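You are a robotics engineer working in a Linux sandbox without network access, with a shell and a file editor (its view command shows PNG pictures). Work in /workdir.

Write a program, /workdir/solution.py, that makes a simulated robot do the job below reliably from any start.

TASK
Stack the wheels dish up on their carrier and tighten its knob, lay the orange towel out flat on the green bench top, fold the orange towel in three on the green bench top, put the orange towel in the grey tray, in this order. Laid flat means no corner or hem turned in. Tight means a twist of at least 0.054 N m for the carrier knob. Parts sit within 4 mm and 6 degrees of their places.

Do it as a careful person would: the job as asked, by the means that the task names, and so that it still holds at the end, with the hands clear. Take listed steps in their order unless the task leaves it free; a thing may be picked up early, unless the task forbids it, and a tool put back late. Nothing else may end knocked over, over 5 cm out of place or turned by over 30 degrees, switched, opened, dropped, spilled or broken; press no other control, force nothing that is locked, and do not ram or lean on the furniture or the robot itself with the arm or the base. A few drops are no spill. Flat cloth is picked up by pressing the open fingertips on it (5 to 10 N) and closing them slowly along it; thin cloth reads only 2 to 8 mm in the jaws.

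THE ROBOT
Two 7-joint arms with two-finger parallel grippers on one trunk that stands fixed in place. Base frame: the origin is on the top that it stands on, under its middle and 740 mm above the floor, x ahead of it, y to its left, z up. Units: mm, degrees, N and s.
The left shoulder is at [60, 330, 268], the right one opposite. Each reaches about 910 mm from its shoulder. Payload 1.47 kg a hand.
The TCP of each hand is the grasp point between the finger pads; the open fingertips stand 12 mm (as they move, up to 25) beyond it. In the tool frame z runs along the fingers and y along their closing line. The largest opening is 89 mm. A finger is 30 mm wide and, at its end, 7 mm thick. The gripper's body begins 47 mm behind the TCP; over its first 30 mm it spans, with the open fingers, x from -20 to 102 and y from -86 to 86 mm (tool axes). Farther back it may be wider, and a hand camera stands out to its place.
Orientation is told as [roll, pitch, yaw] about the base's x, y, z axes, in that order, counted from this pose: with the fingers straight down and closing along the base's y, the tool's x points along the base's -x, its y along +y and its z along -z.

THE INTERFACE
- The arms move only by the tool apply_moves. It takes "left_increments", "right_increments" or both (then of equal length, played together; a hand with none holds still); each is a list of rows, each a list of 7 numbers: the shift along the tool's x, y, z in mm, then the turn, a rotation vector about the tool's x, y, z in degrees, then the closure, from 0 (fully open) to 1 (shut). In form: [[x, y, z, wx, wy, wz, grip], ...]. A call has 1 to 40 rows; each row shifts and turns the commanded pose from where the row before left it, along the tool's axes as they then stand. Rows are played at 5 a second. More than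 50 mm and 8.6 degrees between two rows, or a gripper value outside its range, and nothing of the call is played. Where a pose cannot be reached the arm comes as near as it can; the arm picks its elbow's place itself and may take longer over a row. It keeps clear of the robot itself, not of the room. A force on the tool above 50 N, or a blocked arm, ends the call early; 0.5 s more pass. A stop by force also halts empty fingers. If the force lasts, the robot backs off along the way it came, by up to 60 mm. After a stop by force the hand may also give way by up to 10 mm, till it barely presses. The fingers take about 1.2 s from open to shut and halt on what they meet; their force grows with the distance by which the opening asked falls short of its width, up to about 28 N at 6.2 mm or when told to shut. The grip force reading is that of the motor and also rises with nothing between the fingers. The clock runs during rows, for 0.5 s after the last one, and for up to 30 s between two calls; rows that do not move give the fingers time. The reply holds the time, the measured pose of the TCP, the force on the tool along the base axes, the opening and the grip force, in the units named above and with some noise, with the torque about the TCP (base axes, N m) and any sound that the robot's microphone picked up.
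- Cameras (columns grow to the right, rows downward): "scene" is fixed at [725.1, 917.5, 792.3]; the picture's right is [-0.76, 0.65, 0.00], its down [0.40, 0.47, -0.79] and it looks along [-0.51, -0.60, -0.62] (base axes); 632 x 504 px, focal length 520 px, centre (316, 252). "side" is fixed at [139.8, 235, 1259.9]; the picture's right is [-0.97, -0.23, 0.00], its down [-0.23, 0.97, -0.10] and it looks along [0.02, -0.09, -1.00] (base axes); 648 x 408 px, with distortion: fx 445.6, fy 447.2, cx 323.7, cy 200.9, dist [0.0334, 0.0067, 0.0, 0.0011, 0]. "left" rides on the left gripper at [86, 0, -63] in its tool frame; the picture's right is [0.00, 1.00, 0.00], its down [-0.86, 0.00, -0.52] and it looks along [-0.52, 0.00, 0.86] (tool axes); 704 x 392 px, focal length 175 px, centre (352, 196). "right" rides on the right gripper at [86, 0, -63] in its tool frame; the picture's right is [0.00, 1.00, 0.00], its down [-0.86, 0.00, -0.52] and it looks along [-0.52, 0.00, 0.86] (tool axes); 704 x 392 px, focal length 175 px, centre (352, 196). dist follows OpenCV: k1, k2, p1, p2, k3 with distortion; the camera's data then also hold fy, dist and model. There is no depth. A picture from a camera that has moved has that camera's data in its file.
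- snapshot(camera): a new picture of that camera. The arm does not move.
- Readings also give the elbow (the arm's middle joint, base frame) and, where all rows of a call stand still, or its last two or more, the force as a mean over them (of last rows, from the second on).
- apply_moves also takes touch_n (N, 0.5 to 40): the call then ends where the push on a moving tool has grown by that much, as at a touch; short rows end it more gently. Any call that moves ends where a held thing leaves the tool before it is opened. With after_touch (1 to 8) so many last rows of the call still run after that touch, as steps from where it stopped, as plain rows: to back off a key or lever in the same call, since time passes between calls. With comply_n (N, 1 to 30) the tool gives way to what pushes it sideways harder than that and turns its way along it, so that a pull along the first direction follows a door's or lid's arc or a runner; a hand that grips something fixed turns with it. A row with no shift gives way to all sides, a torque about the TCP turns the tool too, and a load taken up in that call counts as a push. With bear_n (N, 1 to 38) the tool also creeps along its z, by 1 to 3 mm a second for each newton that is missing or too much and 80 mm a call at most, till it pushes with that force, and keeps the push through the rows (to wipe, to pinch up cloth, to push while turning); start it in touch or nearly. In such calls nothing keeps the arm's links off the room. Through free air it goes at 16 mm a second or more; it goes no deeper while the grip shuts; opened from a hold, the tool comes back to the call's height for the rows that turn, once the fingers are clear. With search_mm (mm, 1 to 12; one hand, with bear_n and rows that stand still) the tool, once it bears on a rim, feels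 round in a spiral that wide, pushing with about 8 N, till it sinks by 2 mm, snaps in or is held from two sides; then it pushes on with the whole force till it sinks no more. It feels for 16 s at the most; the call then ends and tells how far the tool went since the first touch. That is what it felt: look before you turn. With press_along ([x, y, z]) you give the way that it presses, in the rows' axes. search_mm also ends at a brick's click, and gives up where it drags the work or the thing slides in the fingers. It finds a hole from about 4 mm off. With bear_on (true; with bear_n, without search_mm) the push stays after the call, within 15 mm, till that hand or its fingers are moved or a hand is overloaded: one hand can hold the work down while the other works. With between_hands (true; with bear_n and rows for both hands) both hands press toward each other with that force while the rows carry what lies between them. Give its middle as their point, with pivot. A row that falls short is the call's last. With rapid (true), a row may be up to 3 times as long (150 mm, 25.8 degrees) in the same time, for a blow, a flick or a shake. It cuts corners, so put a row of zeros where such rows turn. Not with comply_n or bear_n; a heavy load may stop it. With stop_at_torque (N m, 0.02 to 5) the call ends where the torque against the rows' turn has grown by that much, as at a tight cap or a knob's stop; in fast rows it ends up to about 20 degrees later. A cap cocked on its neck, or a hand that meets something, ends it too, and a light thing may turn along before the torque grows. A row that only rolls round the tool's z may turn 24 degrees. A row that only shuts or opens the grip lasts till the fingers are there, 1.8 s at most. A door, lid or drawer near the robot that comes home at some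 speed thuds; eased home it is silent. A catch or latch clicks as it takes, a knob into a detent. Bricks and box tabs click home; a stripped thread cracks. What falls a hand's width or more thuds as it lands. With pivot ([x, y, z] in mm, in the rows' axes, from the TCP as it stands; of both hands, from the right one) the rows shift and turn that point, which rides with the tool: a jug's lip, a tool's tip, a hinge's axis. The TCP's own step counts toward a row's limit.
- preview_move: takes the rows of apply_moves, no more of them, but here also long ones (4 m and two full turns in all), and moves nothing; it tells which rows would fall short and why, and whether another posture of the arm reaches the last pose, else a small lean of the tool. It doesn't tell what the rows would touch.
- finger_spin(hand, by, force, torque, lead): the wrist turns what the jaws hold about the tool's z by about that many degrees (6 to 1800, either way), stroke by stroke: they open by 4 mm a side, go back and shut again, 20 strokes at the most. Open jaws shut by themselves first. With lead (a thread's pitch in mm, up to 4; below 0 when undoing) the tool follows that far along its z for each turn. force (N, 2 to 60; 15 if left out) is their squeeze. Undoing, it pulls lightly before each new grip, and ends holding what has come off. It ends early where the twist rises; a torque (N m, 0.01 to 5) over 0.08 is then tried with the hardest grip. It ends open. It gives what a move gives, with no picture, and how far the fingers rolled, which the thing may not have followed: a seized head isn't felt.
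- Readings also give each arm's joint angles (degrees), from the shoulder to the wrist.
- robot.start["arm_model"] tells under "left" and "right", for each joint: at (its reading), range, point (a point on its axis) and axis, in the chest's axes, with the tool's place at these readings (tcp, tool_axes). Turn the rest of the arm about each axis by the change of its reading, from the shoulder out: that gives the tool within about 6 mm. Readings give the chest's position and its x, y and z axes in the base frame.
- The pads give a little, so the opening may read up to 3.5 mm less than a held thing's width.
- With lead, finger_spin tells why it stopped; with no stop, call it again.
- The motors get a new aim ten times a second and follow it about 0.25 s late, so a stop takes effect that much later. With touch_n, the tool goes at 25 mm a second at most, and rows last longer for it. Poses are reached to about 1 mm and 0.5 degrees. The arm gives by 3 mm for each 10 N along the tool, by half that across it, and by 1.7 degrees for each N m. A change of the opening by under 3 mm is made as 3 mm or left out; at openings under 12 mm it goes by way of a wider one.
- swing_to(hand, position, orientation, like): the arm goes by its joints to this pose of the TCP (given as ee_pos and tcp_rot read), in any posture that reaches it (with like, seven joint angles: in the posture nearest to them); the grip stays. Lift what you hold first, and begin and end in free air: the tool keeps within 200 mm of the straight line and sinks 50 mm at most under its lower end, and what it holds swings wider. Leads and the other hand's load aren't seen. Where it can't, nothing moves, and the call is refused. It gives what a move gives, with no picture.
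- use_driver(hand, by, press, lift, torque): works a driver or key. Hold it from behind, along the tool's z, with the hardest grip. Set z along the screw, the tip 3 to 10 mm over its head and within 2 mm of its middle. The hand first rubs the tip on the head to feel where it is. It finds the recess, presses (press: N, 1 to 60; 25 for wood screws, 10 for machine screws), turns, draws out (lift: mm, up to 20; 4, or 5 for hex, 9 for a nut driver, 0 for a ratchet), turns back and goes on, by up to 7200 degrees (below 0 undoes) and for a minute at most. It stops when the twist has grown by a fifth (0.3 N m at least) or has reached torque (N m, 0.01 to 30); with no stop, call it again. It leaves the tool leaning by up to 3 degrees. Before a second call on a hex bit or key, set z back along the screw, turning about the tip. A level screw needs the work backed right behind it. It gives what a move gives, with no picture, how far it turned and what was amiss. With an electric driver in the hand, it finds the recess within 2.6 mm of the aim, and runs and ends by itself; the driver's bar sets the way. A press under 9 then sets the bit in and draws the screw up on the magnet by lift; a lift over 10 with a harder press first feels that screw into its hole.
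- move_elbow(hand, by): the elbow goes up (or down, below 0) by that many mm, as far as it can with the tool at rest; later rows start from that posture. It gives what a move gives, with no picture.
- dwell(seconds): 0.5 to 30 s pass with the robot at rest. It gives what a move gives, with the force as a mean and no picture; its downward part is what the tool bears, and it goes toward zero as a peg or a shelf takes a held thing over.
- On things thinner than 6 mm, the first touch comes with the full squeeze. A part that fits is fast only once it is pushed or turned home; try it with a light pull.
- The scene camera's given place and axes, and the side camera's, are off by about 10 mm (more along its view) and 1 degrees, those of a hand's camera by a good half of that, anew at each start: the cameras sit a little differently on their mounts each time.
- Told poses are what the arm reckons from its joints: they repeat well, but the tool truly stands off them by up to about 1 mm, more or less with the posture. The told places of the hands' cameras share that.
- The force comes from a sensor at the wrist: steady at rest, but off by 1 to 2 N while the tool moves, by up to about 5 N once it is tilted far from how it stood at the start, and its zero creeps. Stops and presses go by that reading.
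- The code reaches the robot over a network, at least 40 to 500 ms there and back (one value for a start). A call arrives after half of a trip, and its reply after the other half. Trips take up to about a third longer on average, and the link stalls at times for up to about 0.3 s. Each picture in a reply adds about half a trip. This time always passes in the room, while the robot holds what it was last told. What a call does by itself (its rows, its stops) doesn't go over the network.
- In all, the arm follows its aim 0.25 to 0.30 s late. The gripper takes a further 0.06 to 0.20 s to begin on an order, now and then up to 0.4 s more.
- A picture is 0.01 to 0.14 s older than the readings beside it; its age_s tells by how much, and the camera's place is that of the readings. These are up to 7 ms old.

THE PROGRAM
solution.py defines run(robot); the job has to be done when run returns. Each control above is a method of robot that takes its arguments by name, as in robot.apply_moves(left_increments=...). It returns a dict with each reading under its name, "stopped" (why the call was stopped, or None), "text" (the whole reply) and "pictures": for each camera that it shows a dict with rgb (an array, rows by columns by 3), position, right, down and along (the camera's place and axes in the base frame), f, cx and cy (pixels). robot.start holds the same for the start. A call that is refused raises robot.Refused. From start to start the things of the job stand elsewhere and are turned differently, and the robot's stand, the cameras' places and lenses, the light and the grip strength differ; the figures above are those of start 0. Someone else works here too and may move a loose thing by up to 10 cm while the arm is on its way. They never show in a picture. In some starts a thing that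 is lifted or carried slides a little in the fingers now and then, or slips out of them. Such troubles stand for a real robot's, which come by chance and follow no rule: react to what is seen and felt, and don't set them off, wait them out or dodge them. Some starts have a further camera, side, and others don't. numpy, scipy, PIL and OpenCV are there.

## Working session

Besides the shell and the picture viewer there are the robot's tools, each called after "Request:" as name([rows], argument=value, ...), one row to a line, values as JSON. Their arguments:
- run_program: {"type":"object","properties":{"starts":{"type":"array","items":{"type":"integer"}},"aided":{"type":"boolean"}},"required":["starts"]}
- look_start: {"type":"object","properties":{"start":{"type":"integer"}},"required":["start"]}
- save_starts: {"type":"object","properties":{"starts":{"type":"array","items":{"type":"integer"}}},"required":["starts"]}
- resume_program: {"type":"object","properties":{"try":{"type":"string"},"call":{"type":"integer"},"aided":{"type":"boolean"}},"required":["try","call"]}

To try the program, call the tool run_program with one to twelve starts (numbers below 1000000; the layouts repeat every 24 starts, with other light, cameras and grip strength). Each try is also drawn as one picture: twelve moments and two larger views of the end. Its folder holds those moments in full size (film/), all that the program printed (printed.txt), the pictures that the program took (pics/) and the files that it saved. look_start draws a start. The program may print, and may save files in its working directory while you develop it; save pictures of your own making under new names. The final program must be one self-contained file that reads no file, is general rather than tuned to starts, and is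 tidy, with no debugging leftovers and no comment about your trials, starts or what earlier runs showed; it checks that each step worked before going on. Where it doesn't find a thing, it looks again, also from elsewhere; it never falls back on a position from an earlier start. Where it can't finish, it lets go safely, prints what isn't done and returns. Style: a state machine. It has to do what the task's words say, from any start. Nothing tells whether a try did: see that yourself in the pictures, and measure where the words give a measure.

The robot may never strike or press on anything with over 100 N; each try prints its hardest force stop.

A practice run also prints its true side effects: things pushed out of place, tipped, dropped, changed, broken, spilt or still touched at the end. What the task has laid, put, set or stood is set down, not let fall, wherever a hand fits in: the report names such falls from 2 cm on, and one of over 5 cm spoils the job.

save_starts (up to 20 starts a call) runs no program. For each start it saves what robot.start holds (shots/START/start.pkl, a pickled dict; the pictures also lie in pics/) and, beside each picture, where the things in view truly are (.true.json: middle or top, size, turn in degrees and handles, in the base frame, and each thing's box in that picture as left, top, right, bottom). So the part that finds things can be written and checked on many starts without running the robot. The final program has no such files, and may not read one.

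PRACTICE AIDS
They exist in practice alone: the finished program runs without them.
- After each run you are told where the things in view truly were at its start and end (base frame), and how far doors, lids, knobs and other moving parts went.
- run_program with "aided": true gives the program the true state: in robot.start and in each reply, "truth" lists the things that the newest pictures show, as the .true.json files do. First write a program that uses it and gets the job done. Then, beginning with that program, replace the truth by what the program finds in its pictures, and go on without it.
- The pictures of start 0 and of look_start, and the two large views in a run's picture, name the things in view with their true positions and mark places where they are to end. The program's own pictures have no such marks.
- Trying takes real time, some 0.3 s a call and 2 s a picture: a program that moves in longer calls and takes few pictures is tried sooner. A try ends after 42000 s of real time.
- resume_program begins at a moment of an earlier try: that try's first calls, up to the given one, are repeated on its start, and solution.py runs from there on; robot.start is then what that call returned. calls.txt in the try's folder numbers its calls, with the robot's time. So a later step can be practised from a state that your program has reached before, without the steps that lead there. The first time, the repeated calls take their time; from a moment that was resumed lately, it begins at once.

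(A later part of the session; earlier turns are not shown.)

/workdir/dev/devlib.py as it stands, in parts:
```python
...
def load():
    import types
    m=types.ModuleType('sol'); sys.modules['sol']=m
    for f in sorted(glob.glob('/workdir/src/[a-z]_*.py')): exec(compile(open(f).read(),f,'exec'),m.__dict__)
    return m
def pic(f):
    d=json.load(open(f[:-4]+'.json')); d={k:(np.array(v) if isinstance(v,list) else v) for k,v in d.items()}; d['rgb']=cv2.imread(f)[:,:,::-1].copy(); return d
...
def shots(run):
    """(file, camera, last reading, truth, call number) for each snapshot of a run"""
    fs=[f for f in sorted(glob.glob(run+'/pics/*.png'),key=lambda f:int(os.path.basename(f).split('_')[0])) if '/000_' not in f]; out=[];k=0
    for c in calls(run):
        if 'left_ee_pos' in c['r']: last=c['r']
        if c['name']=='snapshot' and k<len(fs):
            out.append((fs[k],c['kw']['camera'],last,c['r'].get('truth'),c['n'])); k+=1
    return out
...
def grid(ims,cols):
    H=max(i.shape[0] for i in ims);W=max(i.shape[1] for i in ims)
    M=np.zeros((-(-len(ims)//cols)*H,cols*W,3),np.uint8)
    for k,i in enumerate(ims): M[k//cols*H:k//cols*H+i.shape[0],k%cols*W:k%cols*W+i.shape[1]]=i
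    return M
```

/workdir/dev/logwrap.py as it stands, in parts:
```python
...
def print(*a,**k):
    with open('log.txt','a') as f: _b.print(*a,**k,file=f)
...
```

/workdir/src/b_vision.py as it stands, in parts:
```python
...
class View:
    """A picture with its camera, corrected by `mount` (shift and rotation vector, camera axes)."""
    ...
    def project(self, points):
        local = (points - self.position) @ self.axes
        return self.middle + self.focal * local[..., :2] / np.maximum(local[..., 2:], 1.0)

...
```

Request:
run_program(starts=[32,56,80,40,64,88,24,48,41,33,12,18], aided=true)

```text
start 32: the program ran to its end; ended at 322 s after 117 calls; force stops 0; side effects: none; picture: runs/007_start32/film.png
truly, at the start (base frame, mm): wheel carrier middle [385.0, 269.0, 64.0], turned 102.0 degrees; dish wheel middle [173.0, 243.0, 13.0], turned -146.0 degrees; dish wheel middle [397.0, 411.0, 13.0], turned -78.0 degrees; dish wheel middle [203.0, 357.0, 13.0], turned 71.0 degrees; dish wheel middle [274.0, 103.0, 13.0], turned -97.0 degrees; carrier knob middle [153.0, 171.0, 9.0], turned -180.0 degrees; orange towel middle [339.0, -73.0, 14.0], its own corners [[258.0, -155.0, 4.0], [234.0, -62.0, 1.0], [480.0, -51.0, 1.0], [414.0, -189.0, 1.0]], 43% lying open; green bench top top [180.0, -20.0, 0.0], turned 90.0 degrees; grey tray top [332.0, -366.0, 4.0], turned 82.0 degrees; grey tray middle [332.0, -366.0, 13.0], turned 82.0 degrees
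truly, at the end (base frame, mm): wheel carrier middle [385.0, 269.0, 64.0], turned 102.0 degrees; dish wheel middle [173.0, 243.0, 13.0], turned -146.0 degrees; dish wheel middle [397.0, 411.0, 13.0], turned -78.0 degrees; dish wheel middle [203.0, 357.0, 13.0], turned 71.0 degrees; dish wheel middle [282.0, 141.0, 13.0], turned -103.0 degrees; carrier knob middle [153.0, 171.0, 9.0], turned -180.0 degrees; orange towel middle [339.0, -358.0, 19.0], its own corners [[295.0, -307.0, 5.0], [373.0, -289.0, 18.0], [402.0, -355.0, 6.0], [281.0, -332.0, 5.0]], 27% lying open; green bench top top [180.0, -20.0, 0.0], turned 90.0 degrees; grey tray top [332.0, -366.0, 4.0], turned 82.0 degrees; grey tray middle [332.0, -366.0, 13.0], turned 82.0 degrees

start 56: the program ran to its end; ended at 442 s after 168 calls; force stops 0; side effects: none; picture: runs/007_start56/film.png
truly, at the start (base frame, mm): wheel carrier middle [385.0, 269.0, 64.0], turned 102.0 degrees; dish wheel middle [173.0, 243.0, 13.0], turned -146.0 degrees; dish wheel middle [397.0, 411.0, 13.0], turned -78.0 degrees; dish wheel middle [203.0, 357.0, 13.0], turned 71.0 degrees; dish wheel middle [274.0, 103.0, 13.0], turned -97.0 degrees; carrier knob middle [153.0, 171.0, 9.0], turned -180.0 degrees; orange towel middle [339.0, -73.0, 14.0], its own corners [[258.0, -155.0, 4.0], [234.0, -62.0, 1.0], [480.0, -51.0, 1.0], [414.0, -189.0, 1.0]], 43% lying open; green bench top top [180.0, -20.0, 0.0], turned 90.0 degrees; grey tray top [332.0, -366.0, 4.0], turned 82.0 degrees; grey tray middle [332.0, -366.0, 13.0], turned 82.0 degrees
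truly, at the end (base frame, mm): wheel carrier middle [385.0, 269.0, 64.0], turned 102.0 degrees; dish wheel middle [173.0, 243.0, 13.0], turned -146.0 degrees; dish wheel middle [397.0, 411.0, 13.0], turned -78.0 degrees; dish wheel middle [203.0, 357.0, 13.0], turned 71.0 degrees; dish wheel middle [274.0, 103.0, 13.0], turned -97.0 degrees; carrier knob middle [153.0, 171.0, 9.0], turned -180.0 degrees; orange towel middle [320.0, -388.0, 14.0], its own corners [[272.0, -268.0, 32.0], [418.0, -285.0, 25.0], [383.0, -406.0, 7.0], [237.0, -344.0, 17.0]], 39% lying open; green bench top top [180.0, -20.0, 0.0], turned 90.0 degrees; grey tray top [329.0, -383.0, 4.0], turned 81.0 degrees; grey tray middle [329.0, -383.0, 13.0], turned 81.0 degrees

start 80: the program ran to its end; ended at 311 s after 122 calls; force stops 0; side effects: none; picture: runs/007_start80/film.png
truly, at the start (base frame, mm): wheel carrier middle [385.0, 269.0, 64.0], turned 102.0 degrees; dish wheel middle [173.0, 243.0, 13.0], turned -146.0 degrees; dish wheel middle [397.0, 411.0, 13.0], turned -78.0 degrees; dish wheel middle [203.0, 357.0, 13.0], turned 71.0 degrees; dish wheel middle [274.0, 103.0, 13.0], turned -97.0 degrees; carrier knob middle [153.0, 171.0, 9.0], turned -180.0 degrees; orange towel middle [339.0, -73.0, 14.0], its own corners [[258.0, -155.0, 4.0], [234.0, -62.0, 1.0], [480.0, -51.0, 1.0], [414.0, -189.0, 1.0]], 43% lying open; green bench top top [180.0, -20.0, 0.0], turned 90.0 degrees; grey tray top [332.0, -366.0, 4.0], turned 82.0 degrees; grey tray middle [332.0, -366.0, 13.0], turned 82.0 degrees
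truly, at the end (base frame, mm): wheel carrier middle [385.0, 269.0, 64.0], turned 102.0 degrees; dish wheel middle [173.0, 243.0, 13.0], turned -146.0 degrees; dish wheel middle [397.0, 411.0, 13.0], turned -78.0 degrees; dish wheel middle [203.0, 357.0, 13.0], turned 71.0 degrees; dish wheel middle [274.0, 103.0, 13.0], turned -97.0 degrees; carrier knob middle [153.0, 171.0, 9.0], turned -180.0 degrees; orange towel middle [313.0, -60.0, 14.0], its own corners [[295.0, -42.0, 1.0], [497.0, -32.0, 1.0], [348.0, -149.0, 2.0], [242.0, -101.0, 1.0]], 43% lying open; green bench top top [180.0, -20.0, 0.0], turned 90.0 degrees; grey tray top [332.0, -366.0, 4.0], turned 82.0 degrees; grey tray middle [332.0, -366.0, 13.0], turned 82.0 degrees

start 40: the program ran to its end; ended at 387 s after 155 calls; force stops 0; side effects: none; picture: runs/007_start40/film.png
truly, at the start (base frame, mm): wheel carrier middle [274.0, 118.0, 64.0], turned 174.0 degrees; dish wheel middle [376.0, 146.0, 13.0], turned 117.0 degrees; dish wheel middle [111.0, 148.0, 13.0], turned 115.0 degrees; dish wheel middle [391.0, 258.0, 13.0], turned 171.0 degrees; dish wheel middle [235.0, 271.0, 13.0], turned 29.0 degrees; carrier knob middle [305.0, 295.0, 9.0], turned -177.0 degrees; orange towel middle [272.0, -52.0, 18.0], its own corners [[221.0, -162.0, 23.0], [183.0, -71.0, 1.0], [388.0, 66.0, 1.0], [327.0, -77.0, 3.0]], 38% lying open; green bench top top [180.0, -20.0, 0.0], turned 90.0 degrees; grey tray top [336.0, -381.0, 4.0], turned 94.0 degrees; grey tray middle [336.0, -381.0, 13.0], turned 94.0 degrees
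truly, at the end (base frame, mm): wheel carrier middle [274.0, 118.0, 64.0], turned 174.0 degrees; dish wheel middle [376.0, 146.0, 13.0], turned 117.0 degrees; dish wheel middle [111.0, 148.0, 13.0], turned 115.0 degrees; dish wheel middle [391.0, 258.0, 13.0], turned 171.0 degrees; dish wheel middle [235.0, 271.0, 13.0], turned 29.0 degrees; carrier knob middle [305.0, 295.0, 9.0], turned -177.0 degrees; orange towel middle [352.0, -359.0, 15.0], its own corners [[215.0, -388.0, 18.0], [443.0, -372.0, 24.0], [468.0, -395.0, 12.0], [279.0, -346.0, 8.0]], 24% lying open; green bench top top [180.0, -20.0, 0.0], turned 90.0 degrees; grey tray top [336.0, -381.0, 4.0], turned 94.0 degrees; grey tray middle [336.0, -381.0, 13.0], turned 94.0 degrees

start 64: the program ran to its end; ended at 334 s after 128 calls; force stops 0; side effects: none; picture: runs/007_start64/film.png
truly, at the start (base frame, mm): wheel carrier middle [274.0, 118.0, 64.0], turned 174.0 degrees; dish wheel middle [376.0, 146.0, 13.0], turned 117.0 degrees; dish wheel middle [111.0, 148.0, 13.0], turned 115.0 degrees; dish wheel middle [391.0, 258.0, 13.0], turned 171.0 degrees; dish wheel middle [235.0, 271.0, 13.0], turned 29.0 degrees; carrier knob middle [305.0, 295.0, 9.0], turned -177.0 degrees; orange towel middle [272.0, -52.0, 18.0], its own corners [[221.0, -162.0, 23.0], [183.0, -71.0, 1.0], [388.0, 66.0, 1.0], [327.0, -77.0, 3.0]], 38% lying open; green bench top top [180.0, -20.0, 0.0], turned 90.0 degrees; grey tray top [336.0, -381.0, 4.0], turned 94.0 degrees; grey tray middle [336.0, -381.0, 13.0], turned 94.0 degrees
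truly, at the end (base frame, mm): wheel carrier middle [274.0, 118.0, 64.0], turned 174.0 degrees; dish wheel middle [376.0, 146.0, 13.0], turned 117.0 degrees; dish wheel middle [111.0, 148.0, 13.0], turned 115.0 degrees; dish wheel middle [391.0, 258.0, 13.0], turned 171.0 degrees; dish wheel middle [235.0, 271.0, 13.0], turned 29.0 degrees; carrier knob middle [305.0, 295.0, 9.0], turned -177.0 degrees; orange towel middle [337.0, -365.0, 21.0], its own corners [[405.0, -407.0, 5.0], [276.0, -398.0, 5.0], [250.0, -291.0, 11.0], [425.0, -339.0, 5.0]], 26% lying open; green bench top top [180.0, -20.0, 0.0], turned 90.0 degrees; grey tray top [336.0, -381.0, 4.0], turned 94.0 degrees; grey tray middle [336.0, -381.0, 13.0], turned 94.0 degrees

start 88: the program ran to its end; ended at 337 s after 144 calls; force stops 0; side effects: none; picture: runs/007_start88/film.png
truly, at the start (base frame, mm): wheel carrier middle [274.0, 118.0, 64.0], turned 174.0 degrees; dish wheel middle [376.0, 146.0, 13.0], turned 117.0 degrees; dish wheel middle [111.0, 148.0, 13.0], turned 115.0 degrees; dish wheel middle [391.0, 258.0, 13.0], turned 171.0 degrees; dish wheel middle [235.0, 271.0, 13.0], turned 29.0 degrees; carrier knob middle [305.0, 295.0, 9.0], turned -177.0 degrees; orange towel middle [272.0, -52.0, 18.0], its own corners [[221.0, -162.0, 23.0], [183.0, -71.0, 1.0], [388.0, 66.0, 1.0], [327.0, -77.0, 3.0]], 38% lying open; green bench top top [180.0, -20.0, 0.0], turned 90.0 degrees; grey tray top [336.0, -381.0, 4.0], turned 94.0 degrees; grey tray middle [336.0, -381.0, 13.0], turned 94.0 degrees
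truly, at the end (base frame, mm): wheel carrier middle [274.0, 118.0, 64.0], turned 174.0 degrees; dish wheel middle [376.0, 146.0, 13.0], turned 117.0 degrees; dish wheel middle [111.0, 148.0, 13.0], turned 115.0 degrees; dish wheel middle [391.0, 258.0, 13.0], turned 171.0 degrees; dish wheel middle [235.0, 271.0, 13.0], turned 29.0 degrees; carrier knob middle [305.0, 295.0, 9.0], turned -177.0 degrees; orange towel middle [338.0, -376.0, 18.0], its own corners [[301.0, -350.0, 6.0], [417.0, -416.0, 9.0], [430.0, -375.0, 5.0], [312.0, -331.0, 8.0]], 17% lying open; green bench top top [180.0, -20.0, 0.0], turned 90.0 degrees; grey tray top [336.0, -381.0, 4.0], turned 94.0 degrees; grey tray middle [336.0, -381.0, 13.0], turned 94.0 degrees

start 24: the program crashed; ended at 307 s after 129 calls; force stops 0; side effects: none; picture: runs/007_start24/film.png
truly, at the start (base frame, mm): wheel carrier middle [357.0, 259.0, 64.0], turned -33.0 degrees; dish wheel middle [477.0, 326.0, 13.0], turned -72.0 degrees; dish wheel middle [444.0, 480.0, 13.0], turned -39.0 degrees; dish wheel middle [180.0, 527.0, 13.0], turned -99.0 degrees; dish wheel middle [217.0, 365.0, 13.0], turned -43.0 degrees; carrier knob middle [368.0, 480.0, 9.0], turned 125.0 degrees; orange towel middle [328.0, -2.0, 16.0], its own corners [[314.0, -66.0, 1.0], [235.0, -38.0, 1.0], [436.0, 109.0, 1.0], [444.0, -60.0, 22.0]], 34% lying open; green bench top top [180.0, 80.0, 0.0], turned 90.0 degrees; grey tray top [319.0, -248.0, 4.0], turned 117.0 degrees; grey tray middle [319.0, -248.0, 13.0], turned 117.0 degrees
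truly, at the end (base frame, mm): wheel carrier middle [357.0, 259.0, 64.0], turned -33.0 degrees; dish wheel middle [477.0, 326.0, 13.0], turned -72.0 degrees; dish wheel middle [444.0, 480.0, 13.0], turned -39.0 degrees; dish wheel middle [180.0, 527.0, 13.0], turned -99.0 degrees; dish wheel middle [217.0, 365.0, 13.0], turned -43.0 degrees; carrier knob middle [368.0, 480.0, 9.0], turned 125.0 degrees; orange towel middle [368.0, 76.0, 7.0], its own corners [[369.0, -44.0, 6.0], [351.0, 183.0, 18.0], [357.0, 198.0, 20.0], [371.0, -23.0, 25.0]], 24% lying open; green bench top top [180.0, 80.0, 0.0], turned 90.0 degrees; grey tray top [319.0, -248.0, 4.0], turned 117.0 degrees; grey tray middle [319.0, -248.0, 13.0], turned 117.0 degrees
Traceback (most recent call last):
  File "solution.py", line 1801, in run
    try: _run(_Logged(robot))
         ~~~~^^^^^^^^^^^^^^^^
  File "solution.py", line 1783, in run
    Job(robot).run()
    ~~~~~~~~~~~~~~^^
  File "solution.py", line 1850, in _script
    for k in range(2): T.has_shape(k); T.folds=k; do("FOLD",T.fold_towel)
                                                  ~~^^^^^^^^^^^^^^^^^^^^^
  File "solution.py", line 1839, in do
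    T.see_towel()
    ~~~~~~~~~~~^^
  File "solution.py", line 1542, in see_towel
    self.outline = Outline(cell.look_down_on(cell.nearer_hand(cell.towel), cell.towel, z, long_way), cell.towel)
                           ~~~~~~~~~~~~~~~~~^^^^^^^^^^^^^^^^^^^^^^^^^^^^^^^^^^^^^^^^^^^^^^^^^^^^^^^
  File "solution.py", line 928, in look_down_on
    self.go({hand: poses[score.argmax()]}, opening=OPEN)
    ~~~~~~~^^^^^^^^^^^^^^^^^^^^^^^^^^^^^^^^^^^^^^^^^^^^^
  File "solution.py", line 898, in go
    arms.travel({**idle, **goals}, self.blocks(), **how)
    ~~~~~~~~~~~^^^^^^^^^^^^^^^^^^^^^^^^^^^^^^^^^^^^^^^^^
  File "solution.py", line 450, in travel
    raise Setback(f"the {hand} arm fell short of its goal")
<run_path>.Setback: the left arm fell short of its goal

start 48: the program ran to its end; ended at 375 s after 157 calls; force stops 0; side effects: none; picture: runs/007_start48/film.png
truly, at the start (base frame, mm): wheel carrier middle [357.0, 259.0, 64.0], turned -33.0 degrees; dish wheel middle [477.0, 326.0, 13.0], turned -72.0 degrees; dish wheel middle [444.0, 480.0, 13.0], turned -39.0 degrees; dish wheel middle [180.0, 527.0, 13.0], turned -99.0 degrees; dish wheel middle [217.0, 365.0, 13.0], turned -43.0 degrees; carrier knob middle [368.0, 480.0, 9.0], turned 125.0 degrees; orange towel middle [328.0, -2.0, 16.0], its own corners [[314.0, -66.0, 1.0], [235.0, -38.0, 1.0], [436.0, 109.0, 1.0], [444.0, -60.0, 22.0]], 34% lying open; green bench top top [180.0, 80.0, 0.0], turned 90.0 degrees; grey tray top [319.0, -248.0, 4.0], turned 117.0 degrees; grey tray middle [319.0, -248.0, 13.0], turned 117.0 degrees
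truly, at the end (base frame, mm): wheel carrier middle [357.0, 259.0, 64.0], turned -33.0 degrees; dish wheel middle [477.0, 326.0, 13.0], turned -72.0 degrees; dish wheel middle [444.0, 480.0, 13.0], turned -39.0 degrees; dish wheel middle [180.0, 527.0, 13.0], turned -99.0 degrees; dish wheel middle [217.0, 365.0, 13.0], turned -43.0 degrees; carrier knob middle [368.0, 480.0, 9.0], turned 125.0 degrees; orange towel middle [313.0, -176.0, 17.0], its own corners [[208.0, -299.0, 8.0], [414.0, -219.0, 12.0], [282.0, -89.0, 1.0], [357.0, -113.0, 1.0]], 38% lying open; green bench top top [180.0, 80.0, 0.0], turned 90.0 degrees; grey tray top [319.0, -248.0, 4.0], turned 117.0 degrees

start 41: the program crashed; ended at 90 s after 37 calls; force stops 0; side effects: towel tray is still touched; picture: runs/007_start41/film.png
truly, at the start (base frame, mm): wheel carrier middle [243.0, 199.0, 64.0], turned -69.0 degrees; dish wheel middle [124.0, 443.0, 13.0], turned 173.0 degrees; dish wheel middle [435.0, 227.0, 13.0], turned 37.0 degrees; dish wheel middle [260.0, 397.0, 13.0], turned 84.0 degrees; dish wheel middle [351.0, 328.0, 13.0], turned 2.0 degrees; carrier knob middle [138.0, 192.0, 9.0], turned -94.0 degrees; orange towel middle [278.0, -47.0, 19.0], its own corners [[225.0, -120.0, 1.0], [178.0, -27.0, 1.0], [440.0, -18.0, 1.0], [314.0, -175.0, 30.0]], 35% lying open; green bench top top [180.0, -20.0, 0.0], turned 90.0 degrees; grey tray top [329.0, -264.0, 4.0], turned 96.0 degrees; grey tray middle [329.0, -264.0, 13.0], turned 96.0 degrees
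truly, at the end (base frame, mm): wheel carrier middle [243.0, 199.0, 64.0], turned -69.0 degrees; dish wheel middle [124.0, 443.0, 13.0], turned 173.0 degrees; dish wheel middle [435.0, 227.0, 13.0], turned 37.0 degrees; dish wheel middle [260.0, 397.0, 13.0], turned 84.0 degrees; dish wheel middle [351.0, 328.0, 13.0], turned 2.0 degrees; carrier knob middle [138.0, 192.0, 9.0], turned -94.0 degrees; orange towel middle [230.0, -110.0, 22.0], its own corners [[170.0, -85.0, 1.0], [237.0, -138.0, 4.0], [276.0, -153.0, 4.0], [177.0, -96.0, 10.0]], 20% lying open; green bench top top [180.0, -20.0, 0.0], turned 90.0 degrees; grey tray top [252.0, -238.0, 86.0], turned 107.0 degrees; grey tray middle [256.0, -237.0, 93.0], turned 107.0 degrees
Traceback (most recent call last):
  File "solution.py", line 1801, in run
    try: _run(_Logged(robot))
         ~~~~^^^^^^^^^^^^^^^^
  File "solution.py", line 1783, in run
    Job(robot).run()
    ~~~~~~~~~~~~~~^^
  File "solution.py", line 1843, in _script
    n+=1; SAME_SIDE_BONUS=12.0; do("SPREAD_AUTO",T.spread_towel)
                                ~~^^^^^^^^^^^^^^^^^^^^^^^^^^^^^^
  File "solution.py", line 1839, in do
    T.see_towel()
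    ~~~~~~~~~~~^^
  File "solution.py", line 1542, in see_towel
    self.outline = Outline(cell.look_down_on(cell.nearer_hand(cell.towel), cell.towel, z, long_way), cell.towel)
                           ~~~~~~~~~~~~~~~~~^^^^^^^^^^^^^^^^^^^^^^^^^^^^^^^^^^^^^^^^^^^^^^^^^^^^^^^
  File "solution.py", line 928, in look_down_on
    self.go({hand: poses[score.argmax()]}, opening=OPEN)
    ~~~~~~~^^^^^^^^^^^^^^^^^^^^^^^^^^^^^^^^^^^^^^^^^^^^^
  File "solution.py", line 898, in go
    arms.travel({**idle, **goals}, self.blocks(), **how)
    ~~~~~~~~~~~^^^^^^^^^^^^^^^^^^^^^^^^^^^^^^^^^^^^^^^^^
  File "solution.py", line 450, in travel
    raise Setback(f"the {hand} arm fell short of its goal")
<run_path>.Setback: the right arm fell short of its goal

start 33: the program ran to its end; ended at 440 s after 165 calls; force stops 1, the hardest at 50 N; side effects: none; picture: runs/007_start33/film.png
truly, at the start (base frame, mm): wheel carrier middle [344.0, 340.0, 64.0], turned -38.0 degrees; dish wheel middle [314.0, 104.0, 13.0], turned -18.0 degrees; dish wheel middle [501.0, 162.0, 13.0], turned -23.0 degrees; dish wheel middle [461.0, 73.0, 13.0], turned 79.0 degrees; dish wheel middle [215.0, 207.0, 13.0], turned 64.0 degrees; carrier knob middle [248.0, 19.0, 9.0], turned 81.0 degrees; orange towel middle [301.0, -174.0, 16.0], its own corners [[257.0, -247.0, 1.0], [229.0, -150.0, 1.0], [427.0, -162.0, 1.0], [375.0, -291.0, 1.0]], 37% lying open; green bench top top [180.0, -120.0, 0.0], turned 90.0 degrees; grey tray top [303.0, -460.0, 4.0], turned 77.0 degrees; grey tray middle [303.0, -460.0, 13.0], turned 77.0 degrees
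truly, at the end (base frame, mm): wheel carrier middle [344.0, 340.0, 64.0], turned -38.0 degrees; dish wheel middle [314.0, 104.0, 13.0], turned -18.0 degrees; dish wheel middle [501.0, 162.0, 13.0], turned -23.0 degrees; dish wheel middle [461.0, 73.0, 13.0], turned 79.0 degrees; dish wheel middle [215.0, 207.0, 13.0], turned 64.0 degrees; carrier knob middle [251.0, 27.0, 9.0], turned 96.0 degrees; orange towel middle [311.0, -459.0, 15.0], its own corners [[369.0, -556.0, 3.0], [220.0, -376.0, 2.0], [283.0, -341.0, 5.0], [409.0, -526.0, 39.0]], 25% lying open; green bench top top [180.0, -120.0, 0.0], turned 90.0 degrees; grey tray top [435.0, -366.0, 4.0], turned 55.0 degrees; grey tray middle [435.0, -366.0, 13.0], turned 55.0 degrees

start 12: the program ran to its end; ended at 489 s after 240 calls; force stops 0; side effects: none; picture: runs/007_start12/film.png
truly, at the start (base frame, mm): wheel carrier middle [103.0, -188.0, 64.0], turned 147.0 degrees; dish wheel middle [487.0, 12.0, 13.0], turned 143.0 degrees; dish wheel middle [351.0, 277.0, 13.0], turned 60.0 degrees; dish wheel middle [467.0, 113.0, 13.0], turned 1.0 degrees; dish wheel middle [203.0, 97.0, 13.0], turned -126.0 degrees; carrier knob middle [321.0, -97.0, 9.0], turned -14.0 degrees; orange towel middle [350.0, -281.0, 14.0], its own corners [[249.0, -380.0, 1.0], [257.0, -306.0, 1.0], [497.0, -196.0, 1.0], [455.0, -385.0, 1.0]], 43% lying open; green bench top top [180.0, -220.0, 0.0], turned 90.0 degrees; grey tray top [204.0, -606.0, 4.0], turned 105.0 degrees; grey tray middle [204.0, -606.0, 13.0], turned 105.0 degrees
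truly, at the end (base frame, mm): wheel carrier middle [104.0, -187.0, 64.0], turned 139.0 degrees; dish wheel middle [104.0, -188.0, 53.0], turned 135.0 degrees; dish wheel middle [105.0, -187.0, 105.0], turned 45.0 degrees; dish wheel middle [105.0, -187.0, 79.0], turned -14.0 degrees; dish wheel middle [105.0, -188.0, 27.0], turned -14.0 degrees; carrier knob middle [104.0, -187.0, 126.0], turned 6.0 degrees; orange towel middle [310.0, 16.0, 2.0], its own corners [[112.0, 104.0, 6.0], [327.0, 229.0, 7.0], [504.0, -76.0, 1.0], [288.0, -194.0, 1.0]], 98% lying open; green bench top top [180.0, -220.0, 0.0], turned 90.0 degrees; grey tray top [204.0, -606.0, 4.0], turned 105.0 degrees; grey tray middle [204.0, -606.0, 13.0], turned 105.0 degrees

start 18: the program ran to its end; ended at 282 s after 179 calls; force stops 0; side effects: none; picture: runs/007_start18/film.png
truly, at the start (base frame, mm): wheel carrier middle [250.0, 306.0, 64.0], turned 151.0 degrees; dish wheel middle [448.0, 382.0, 13.0], turned 97.0 degrees; dish wheel middle [445.0, 555.0, 13.0], turned 169.0 degrees; dish wheel middle [417.0, 466.0, 13.0], turned -106.0 degrees; dish wheel middle [151.0, 604.0, 13.0], turned -32.0 degrees; carrier knob middle [154.0, 419.0, 9.0], turned -125.0 degrees; orange towel middle [358.0, 129.0, 13.0], its own corners [[251.0, 24.0, 1.0], [254.0, 136.0, 1.0], [518.0, 213.0, 1.0], [425.0, 101.0, 26.0]], 42% lying open; green bench top top [180.0, 180.0, 0.0], turned 90.0 degrees; grey tray top [264.0, -128.0, 4.0], turned 94.0 degrees; grey tray middle [264.0, -128.0, 13.0], turned 94.0 degrees
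truly, at the end (base frame, mm): wheel carrier middle [247.0, 308.0, 64.0], turned 156.0 degrees; dish wheel middle [248.0, 309.0, 27.0], turned 165.0 degrees; dish wheel middle [248.0, 308.0, 79.0], turned 122.0 degrees; dish wheel middle [248.0, 308.0, 53.0], turned -105.0 degrees; dish wheel middle [247.0, 308.0, 105.0], turned -102.0 degrees; carrier knob middle [170.0, 61.0, 9.0], turned -145.0 degrees; orange towel middle [357.0, 129.0, 13.0], its own corners [[250.0, 21.0, 1.0], [253.0, 135.0, 1.0], [518.0, 213.0, 1.0], [425.0, 101.0, 26.0]], 42% lying open; green bench top top [180.0, 180.0, 0.0], turned 90.0 degrees; grey tray top [264.0, -128.0, 4.0], turned 94.0 degrees
```

```bash
cd /workdir; cat > dev/ops.py <<'E'
"""each towel op with the true result: ops.py RUN [starts]"""
import sys,re; sys.path.insert(0,'/workdir/dev')
from devlib import *
runs=[f'/workdir/runs/{sys.argv[1]}_start{s}' for s in sys.argv[2:]] or sorted(glob.glob(f'/workdir/runs/{sys.argv[1]}*'))
for run in runs:
    L=open(run+'/log.txt').read().split('\n'); SH=shots(run); print(os.path.basename(run)); op=''
    for i,l in enumerate(L):
        w=l.split()
        if re.match(r'DEV [A-Z_]+ \d',l):
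            if 'CHECK' not in w[1]: op=w[1][:9]+'#'+w[2]
        elif l.startswith('DEV side'): op+=' '+w[2]+w[3]
        elif l.startswith('DEV site'): op+=' span'+re.findall(r'-?\d+',l)[-1]
        elif l and not l.startswith('DEV'): op+=' ['+l[-45:]+']'
        elif l.startswith('DEV outline') and op:
            nx=next((int(m.split()[2]) for m in L[i:] if re.match(r'DEV [A-Z_]+ \d',m)),10**6); v=re.findall(r'-?\d+',l)
            tr=[s for s in SH if s[4]<=nx and s[1]!='scene'][-1][3]; t=[x for x in tr or [] if x['name']=='orange towel']; o=''
            if t: t=t[0]; c=np.array(t['own_corners']); o=f"{t['lies_open']} z{t['top_z']:.0f} "+' '.join('%.0f'%x for x in np.linalg.norm((c-np.roll(c,-1,0))[:,:2],axis=1))
            print('  ',op,'->',o,'| box',*v[3:]); op=''
E
python3 dev/ops.py 007 32 56 80 40 64 88 24 48 33 12; N=7 K=2 python3 dev/tops.py 007 32 56 80 40 64 88 24
```

```text
007_start32
   SPREAD_AU#24 span176 same0 -> 0.88 z24 236 303 152 348 | box 345 256 88
   SPREAD_FF#56 span229 flip0 -> 0.95 z36 227 311 248 329 | box 355 268 98
   DRAG_BACK#67 -> 0.95 z36 227 311 248 329 | box 355 264 97
   SPREAD_FF#71 -> 0.95 z36 227 311 248 329 | box 355 265 97
   DRAG_BACK#75 -> 0.95 z36 227 311 248 329 | box 355 265 98
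   FOLD#79 -> 0.94 z36 224 303 247 331 | box 351 267 96
   FOLD#87 -> 0.51 z21 218 38 249 37 | box 260 177 49
   STOW_XY#99 -> 0.27 z52 80 72 123 29 | box 223 152 29
007_start56
   SPREAD_AU#24 span175 same0 -> 0.85 z21 234 309 150 343 | box 354 249 86
   SPREAD_AU#53 span222 same180 -> 0.98 z14 240 347 251 321 | box 357 261 99
   SPREAD_LL#64 span231 flip180 -> 0.99 z17 247 351 251 339 | box 359 261 100
   DRAG_BACK#80 -> 1.0 z16 252 354 250 340 | box 364 263 101
   SPREAD_LL#87 span235 flip180 -> 1.0 z8 243 343 252 355 | box 359 260 101
   DRAG_ON#108 -> 1.0 z8 245 344 252 355 | box 361 260 101
   FOLD#118 -> 0.64 z15 245 106 250 108 | box 273 233 65
   FOLD#133 -> 0.63 z16 242 109 249 108 | box 274 228 64
   STOW_XY#142 -> 0.39 z39 147 126 159 84 | box 237 216 44
007_start80
   SPREAD_AU#24 span174 same0 -> 0.83 z23 231 273 183 349 | box 348 242 83
   SPREAD_AU#49 span228 same180 -> 0.9 z24 230 236 229 345 | box 346 252 90
   SPREAD_SS#60 span227 same180 -> 0.92 z22 227 292 251 337 | box 344 255 91
   DRAG_BACK#73 -> 0.98 z17 233 320 253 350 | box 358 257 96
   SPREAD_SS#80 span226 same0 -> 0.98 z12 248 346 250 340 | box 355 259 96
   IRON#93 -> 0.94 z12 253 334 249 320 | box 328 262 90
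   DRAG_ON#100 -> 0.81 z12 253 270 248 270 | box 283 261 78
   SPREAD_AU#107 span0 same180 -> 0.43 z46 202 189 116 79 | box 318 178 44
007_start40
   SPREAD_AU#27 span220 same0 -> 0.97 z18 255 344 222 344 | box 353 257 95
   SPREAD_FF#54 span227 flip0 -> 0.97 z22 236 333 234 341 | box 359 267 99
   DRAG_BACK#81 -> 0.98 z22 237 326 236 346 | box 352 272 99
   SPREAD_FF#93 span220 flip180 -> 0.99 z12 243 348 250 354 | box 358 258 98
   DRAG_ON#107 -> 1.0 z12 246 349 248 356 | box 356 260 98
   FOLD#116 -> 0.61 z20 242 173 226 170 | box 267 217 59
   FOLD#130 -> 0.26 z27 244 16 226 31 | box 277 91 25
   STOW_XY#141 -> 0.24 z41 229 34 195 77 | box 271 109 25
007_start64
   SPREAD_AU#26 span223 same0 -> 0.95 z18 254 340 218 336 | box 347 255 93
   SPREAD_SS#42 span234 same180 -> 0.96 z18 241 344 240 339 | box 351 261 95
   IRON#58 -> 0.98 z18 247 352 240 347 | box 360 257 96
   DRAG_BACK#67 -> 0.99 z10 250 353 247 350 | box 366 256 97
   SPREAD_SS#75 -> 0.93 z6 249 333 245 329 | box 329 257 89
   FOLD#83 -> 0.88 z6 249 308 243 311 | box 313 258 84
   FOLD#92 -> 0.84 z7 249 291 242 298 | box 297 257 81
   STOW_XY#101 -> 0.26 z60 129 110 181 71 | box 192 186 28
007_start88
   SPREAD_AU#29 span223 same0 -> 0.97 z21 254 350 229 336 | box 353 256 95
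   SPREAD_LL#47 span232 flip0 -> 0.97 z21 243 340 222 317 | box 359 265 97
   DRAG_BACK#62 -> 0.98 z21 244 341 227 318 | box 360 264 97
   SPREAD_FF#72 span225 flip180 -> 0.99 z19 248 355 235 337 | box 358 256 97
   DRAG_BACK#86 -> 1.0 z10 248 356 245 343 | box 359 258 97
   FOLD#93 -> 0.63 z15 247 102 238 107 | box 268 226 61
   FOLD#113 -> 0.29 z24 241 19 239 28 | box 272 101 28
   STOW_XY#124 -> 0.17 z49 133 43 126 22 | box 179 131 19
007_start24
   SPREAD_AU#26 span316 same-75 -> 0.87 z22 156 353 230 298 | box 352 253 86
   SPREAD_SS#41 span213 same15 -> 0.97 z12 247 349 237 344 | box 354 253 95
   DRAG_BACK#65 -> 0.99 z11 252 353 243 352 | box 356 255 97
   DRAG_ON#75 -> 1.0 z9 250 355 249 353 | box 356 256 97
   SPREAD_FF#84 span222 flip15 -> 0.92 z19 243 276 247 323 | box 345 262 91
   DRAG_BACK#103 -> 0.92 z19 241 276 247 323 | box 343 260 91
   FOLD#112 -> 0.59 z16 223 93 245 76 | box 272 210 58
007_start48
   SPREAD_AU#28 span297 same-75 -> 0.86 z23 184 320 246 272 | box 355 253 85
   SPREAD_AU#43 span211 same15 -> 0.97 z11 248 348 251 341 | box 354 253 95
   SPREAD_FF#66 span223 flip195 -> 0.95 z17 246 336 245 341 | box 355 254 95
   SPREAD_FF#82 span223 flip15 -> 0.96 z14 240 351 244 329 | box 356 254 94
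   DRAG_BACK#106 -> 0.98 z14 245 350 249 327 | box 355 255 95
   DRAG_ON#114 -> 0.98 z13 243 351 253 328 | box 355 256 96
   FOLD#124 -> 0.64 z15 242 113 247 89 | box 268 234 63
   FOLD#132 -> 0.28 z26 244 26 247 65 | box 270 109 27
   STOW_XY#141 -> 0.38 z58 221 185 79 238 | box 271 215 39
007_start33
   SPREAD_AU#28 span198 same40 -> 0.88 z22 253 335 186 347 | box 348 247 85
   SPREAD_AU#41 span215 same220 -> 0.99 z15 252 342 251 344 | box 349 261 96
   SPREAD_LL#56 span224 flip40 -> 0.99 z16 255 349 252 334 | box 357 259 98
   DRAG_BACK#70 -> 0.99 z16 255 350 254 336 | box 357 259 98
   SPREAD_SS#86 span234 same40 -> 1.0 z13 253 349 253 345 | box 356 259 98
   DRAG_BACK#98 -> 1.0 z31 254 351 238 326 | box 359 259 98
   FOLD#116 -> 0.65 z25 247 125 245 93 | box 267 230 63
   FOLD#129 -> 0.32 z29 239 37 237 69 | box 261 113 27
   STOW_XY#148 -> 0.25 z45 234 72 224 50 | box 267 101 24
007_start12
   SURVEY#180 -> 0.43 z49 74 264 194 206 | box 259 217 41
   SPREAD_TO#195 span197 same-60 -> 0.91 z25 253 333 181 342 | box 341 253 89
   SPREAD_TO#222 span219 same120 -> 0.98 z12 249 353 246 346 | box 357 255 96
```

View /workdir/tmp/a.png

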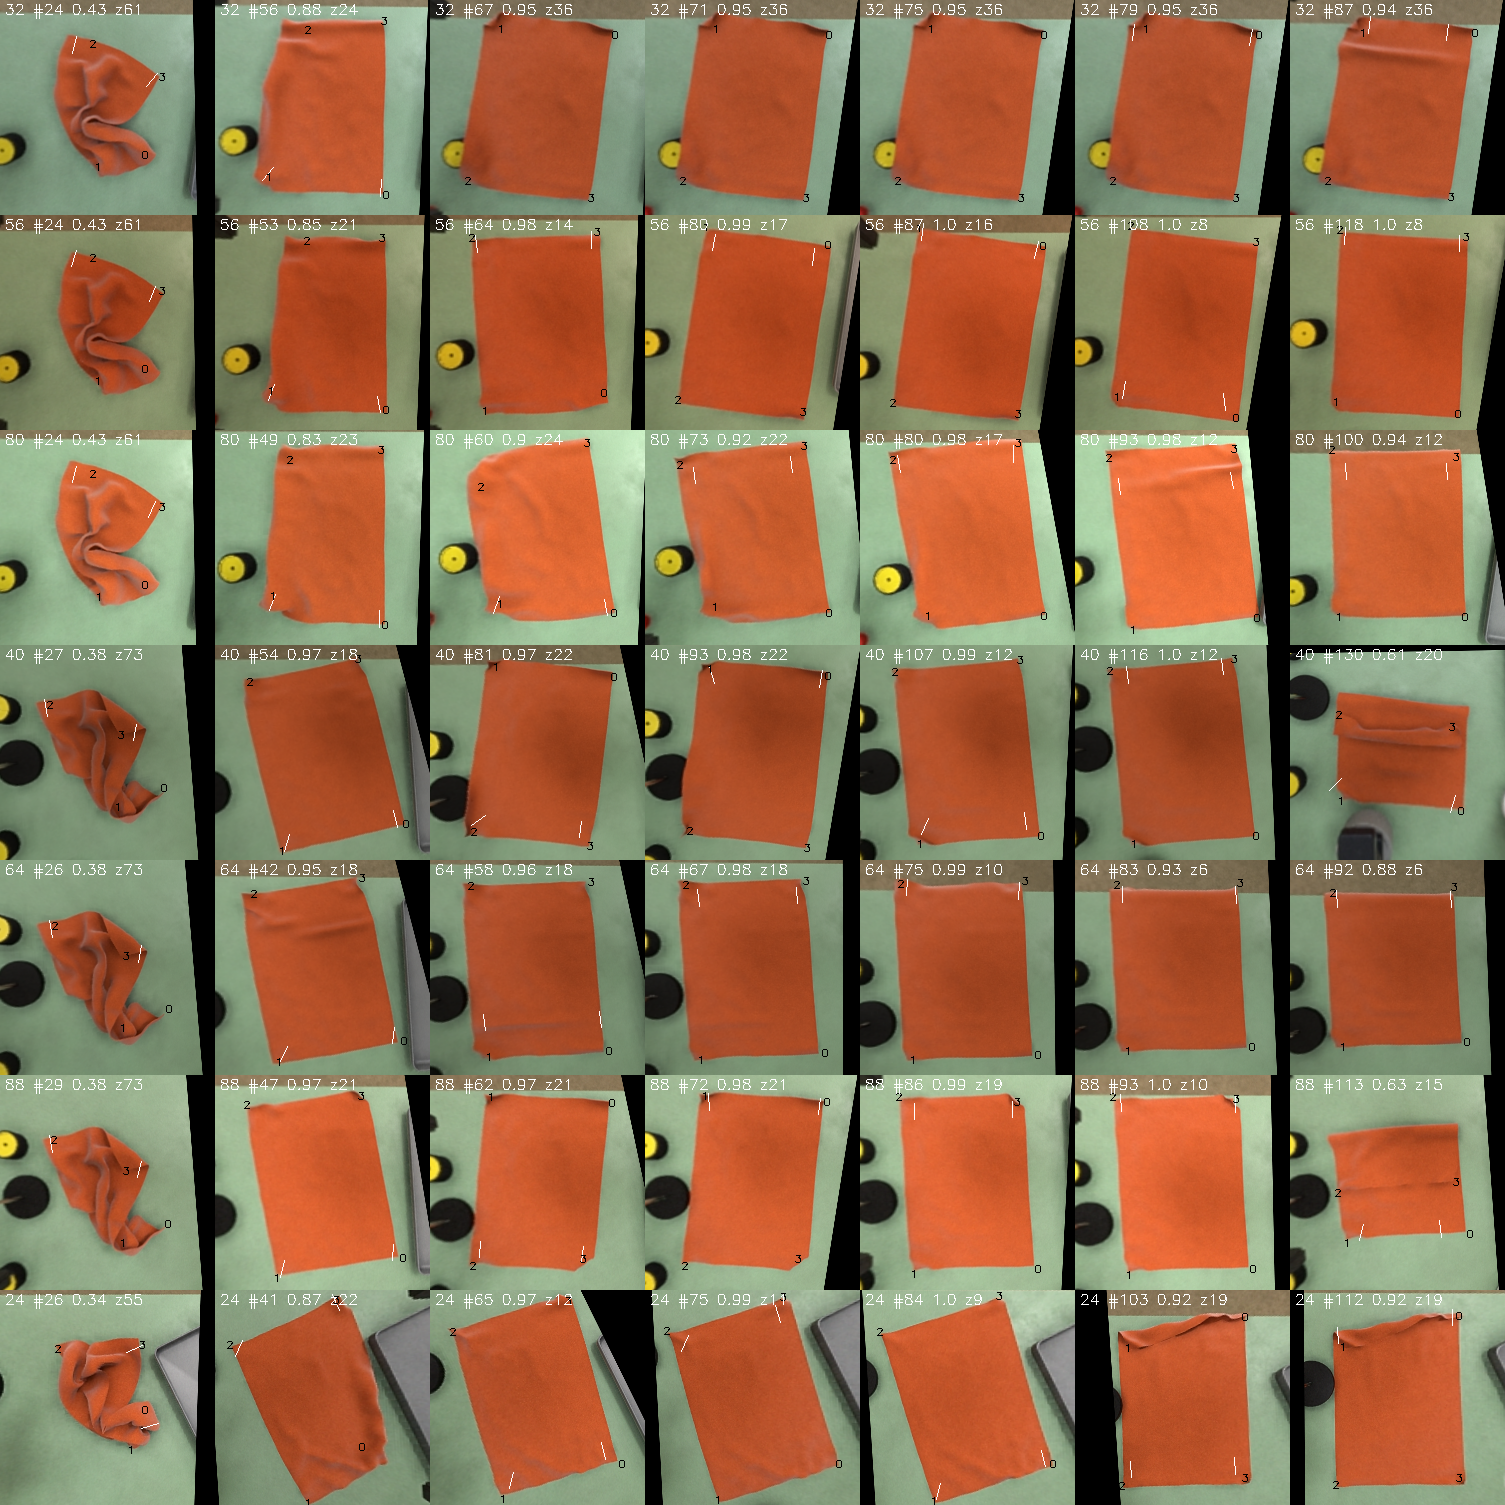

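```bash
cd /workdir; cat > dev/stowpics.py <<'E'
"""pictures from the last STOW on: stowpics.py RUN starts"""
import sys,re; sys.path.insert(0,'/workdir/dev')
from devlib import *
S=load(); rows=[]; N=int(os.environ.get('N',6)); Z=230
for s in sys.argv[2:]:
    run=glob.glob(f'/workdir/runs/{s}*' if sys.argv[1]=='-' else f'/workdir/runs/{sys.argv[1]}_start{s}')[0]; n0=[int(l.split()[2]) for l in open(run+'/log.txt') if l.startswith('DEV STOW')][0]
    SH=shots(run); k=max([i for i,x in enumerate(SH) if x[4]<=n0] or [0]); ims=[]
    for f,cam,last,tr,n in SH[k:]:
        t=[x for x in tr or [] if x['name']=='orange towel']
        if not t or (cam!='scene' and last[cam+'_ee_pos'][2]<150): continue
        t=t[0]; v=S.View(pic(f)); c=np.array(t['centre']); p=v.project(c); sc=Z/(340*v.focal[0]/np.linalg.norm(c-v.position))
        im=cv2.warpAffine(cv2.imread(f),np.array([[sc,0,Z/2-sc*p[0]],[0,sc,Z/2-sc*p[1]]]),(Z,Z),flags=cv2.INTER_CUBIC)
        for j,q in enumerate(t['own_corners']): u=(v.project(np.array(q))-p)*sc+Z/2; cv2.putText(im,str(j),(int(u[0])-3,int(u[1])+3),0,.35,(0,0,0))
        cv2.putText(im,f"{s} #{n} {t['lies_open']} z{t['top_z']:.0f}",(4,14),0,.5,(255,255,255)); ims.append(im)
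    rows+=(ims+[ims[0]*0]*N)[:N]
cv2.imwrite('/workdir/tmp/a.png',grid(rows,N))
E
N=5 python3 dev/stowpics.py 007 40 48 88 33 32; for s in 32 12 18 41; do tail -n1 runs/007_start$s/calls.json | python3 -c "import json,sys; c=json.load(sys.stdin); print(c['wall'],c['r'].get('clock'))"; done
```

```text
4262.3 321.6
4117.8 488.8
1746.4 281.7
876.8 89.5
```

View /workdir/tmp/a.png

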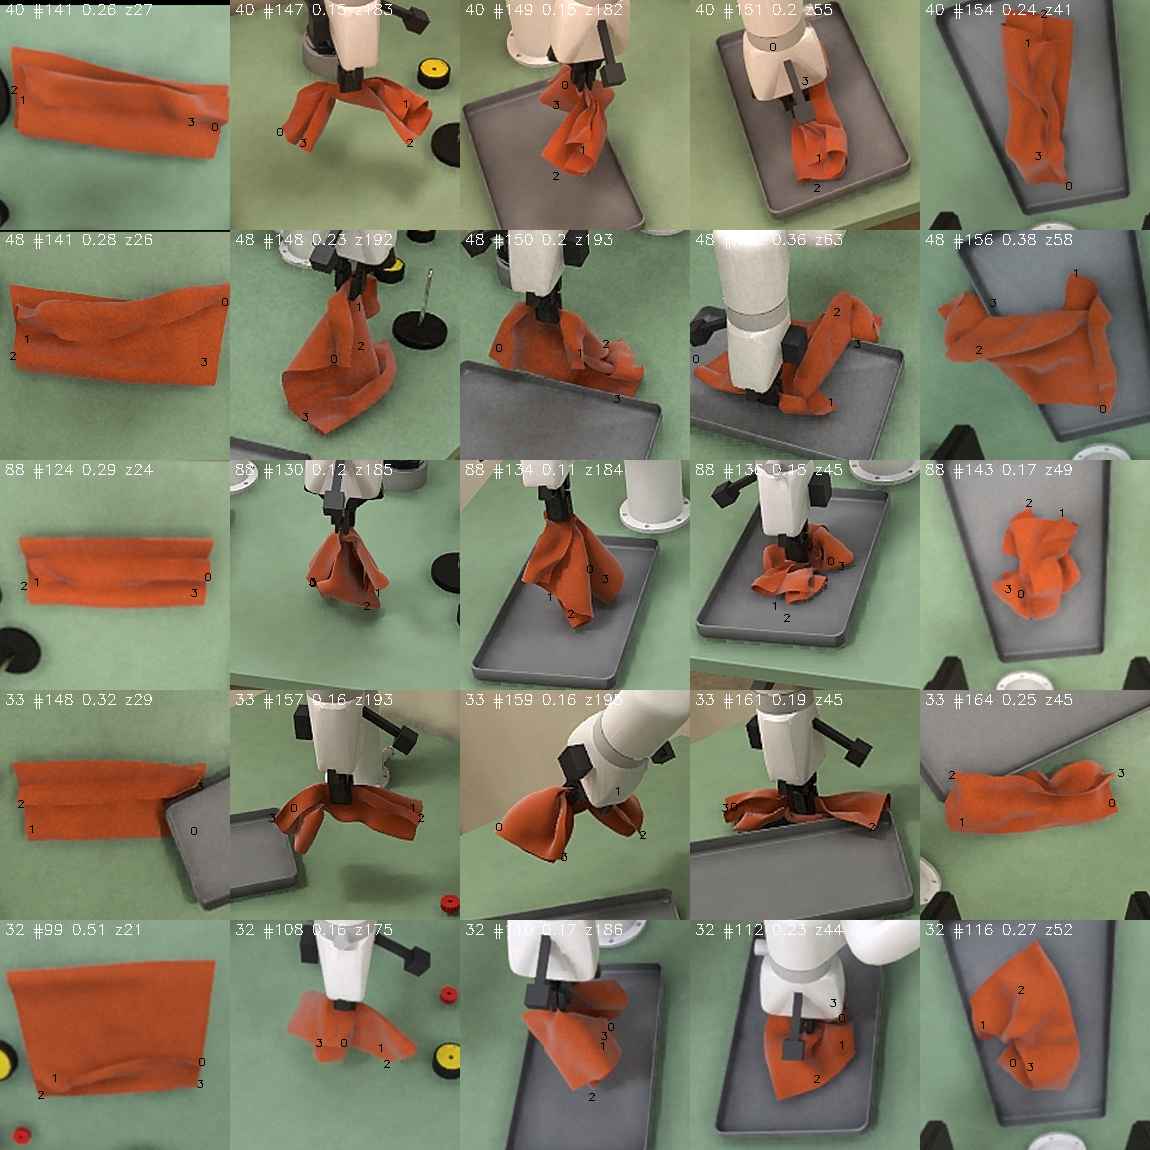

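```bash
cd /workdir; cat > dev/at.py <<'E'
"""crop round the towel at given calls: at.py RUN start:call ... (env Z size, W mm, C cols)"""
import sys,re; sys.path.insert(0,'/workdir/dev')
from devlib import *
S=load(); ims=[]; Z=int(os.environ.get('Z',370)); W=int(os.environ.get('W',330))
for a in sys.argv[2:]:
    s,n=a.split(':'); run=glob.glob(f'/workdir/runs/{sys.argv[1]}_start{s}')[0]
    f,cam,last,tr,n=[x for x in shots(run) if x[4]<=int(n)][-1]; t=[x for x in tr or [] if x['name']=='orange towel'][0]
    v=S.View(pic(f)); c=np.array(t['centre']); p=v.project(c); sc=Z/(W*v.focal[0]/np.linalg.norm(c-v.position))
    im=cv2.warpAffine(cv2.imread(f),np.array([[sc,0,Z/2-sc*p[0]],[0,sc,Z/2-sc*p[1]]]),(Z,Z),flags=cv2.INTER_CUBIC)
    for j,q in enumerate(t['own_corners']): u=(v.project(np.array(q))-p)*sc+Z/2; cv2.circle(im,(int(u[0]),int(u[1])),2,(255,0,0),-1); cv2.putText(im,f'{j}z{q[2]:.0f}',(int(u[0])-13,int(u[1])-6),0,.4,(0,0,0))
    cv2.putText(im,f"{s} #{n} {t['lies_open']} z{t['top_z']:.0f}",(4,14),0,.5,(255,255,255)); ims.append(im)
cv2.imwrite('/workdir/tmp/a.png',grid(ims,int(os.environ.get('C',4))))
E
python3 dev/at.py 007 88:113 88:124 40:130 40:141 48:132 48:141 56:133 33:129; python3 dev/show.py 007_start88 100 122 l | grep -v snap | cut -c1-150
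```

```text
100 t=253 apply_ left=16 right=16 |l [340.6 48.4 30.1] [0 0 -91] w2.9 F[-0.7 -0.4 1.7] Tz0.01 g3  
101 t=257 apply_ left=10 right=10 |l [290.3 44.6 76.6] [0 0 -91] w34.1 F[-0.3 0.0 -0.3] Tz0.0 g0  
102 t=258 move_e hand=right by=250 |l [290.4 44.6 76.5] [0 0 -91] w34.1 F[-0.3 0.1 -0.3] Tz0.0 g0  right hand out of reach, approached as far as the a
103 t=259 apply_ left=1 right=1 |l [290.0 44.7 99.5] [0 -0 -91] w34.1 F[-0.3 0.1 -0.2] Tz0.0 g0  
104 t=262 apply_ left=5 right=5 rapid=True |l [353.0 194.6 214.4] [0 0 -102] w88.9 F[-0.2 0.3 -0.1] Tz0.0 g0  
105 t=263 move_e hand=left by=250 |l [353.8 194.8 214.0] [0 0 -102] w88.9 F[0.0 -0.1 0.1] Tz0.0 g0  left hand out of reach, approached as far as the a
106 t=264 apply_ left=1 right=1 rapid=True |l [364.2 243.9 217.2] [0 -0 -106] w88.9 F[-0.1 -0.1 -0.2] Tz0.01 g0  
107 t=265 move_e hand=left by=250 |l [364.2 243.4 217.5] [0 0 -106] w88.9 F[-0.3 0.1 -0.2] Tz0.01 g0  left hand out of reach, approached as far as the
108 t=266 apply_ left=1 right=1 rapid=True |l [373.1 291.4 221.0] [0 0 -110] w88.9 F[0.0 -0.1 -0.1] Tz0.01 g0  
109 t=267 move_e hand=left by=250 |l [373.1 291.5 220.9] [0 0 -110] w88.9 F[-0.2 -0.2 0.0] Tz0.0 g0  left hand out of reach, approached as far as the 
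110 t=268 apply_ left=2 right=2 rapid=True |l [387.8 392.4 227.2] [0 0 -118] w88.9 F[-0.1 -0.3 0.1] Tz0.01 g0  
111 t=270 move_e hand=left by=250 |l [387.9 391.3 227.0] [0 0 -118] w88.9 F[-0.3 -0.1 -0.2] Tz0.01 g0  left hand out of reach, approached as far as th
112 t=271 apply_ left=5 right=5 rapid=True |l [357.6 639.3 240.4] [0 0 -134] w88.9 F[-0.6 -0.3 0.0] Tz0.01 g0  
114 t=277 apply_ left=14 right=14 rapid=True |l [202.8 9.0 83.3] [0 0 -101] w34.1 F[-0.3 0.2 -0.3] Tz0.01 g0  
116 t=280 apply_ left=7 right=7 |l [202.6 7.9 26.1] [0 0 -101] w34.1 F[-0.5 0.5 2.8] Tz0.0 g0  
117 t=280 apply_ left=1 right=1 |l [202.9 7.4 25.8] [0 0 -101] w34.3 F[-0.8 1.1 6.1] Tz-0.01 g0  
118 t=288 apply_ left=5 right=5 |l [202.9 6.6 26.3] [-0 -0 -101] w4.0 F[-1.4 0.1 7.4] Tz0.01 g6  
119 t=292 apply_ left=17 right=17 |l [365.4 19.9 29.9] [0 0 -102] w2.9 F[-0.5 -1.2 -0.1] Tz-0.01 g3  
120 t=296 apply_ left=11 right=11 |l [414.7 24.6 99.7] [0 0 -102] w33.7 F[-0.2 0.0 -0.3] Tz0.0 g0  
121 t=299 apply_ left=13 right=13 rapid=True |l [356.7 640.4 239.5] [-0 -0 -134] w88.9 F[0.2 -0.3 -0.1] Tz0.01 g0  
```

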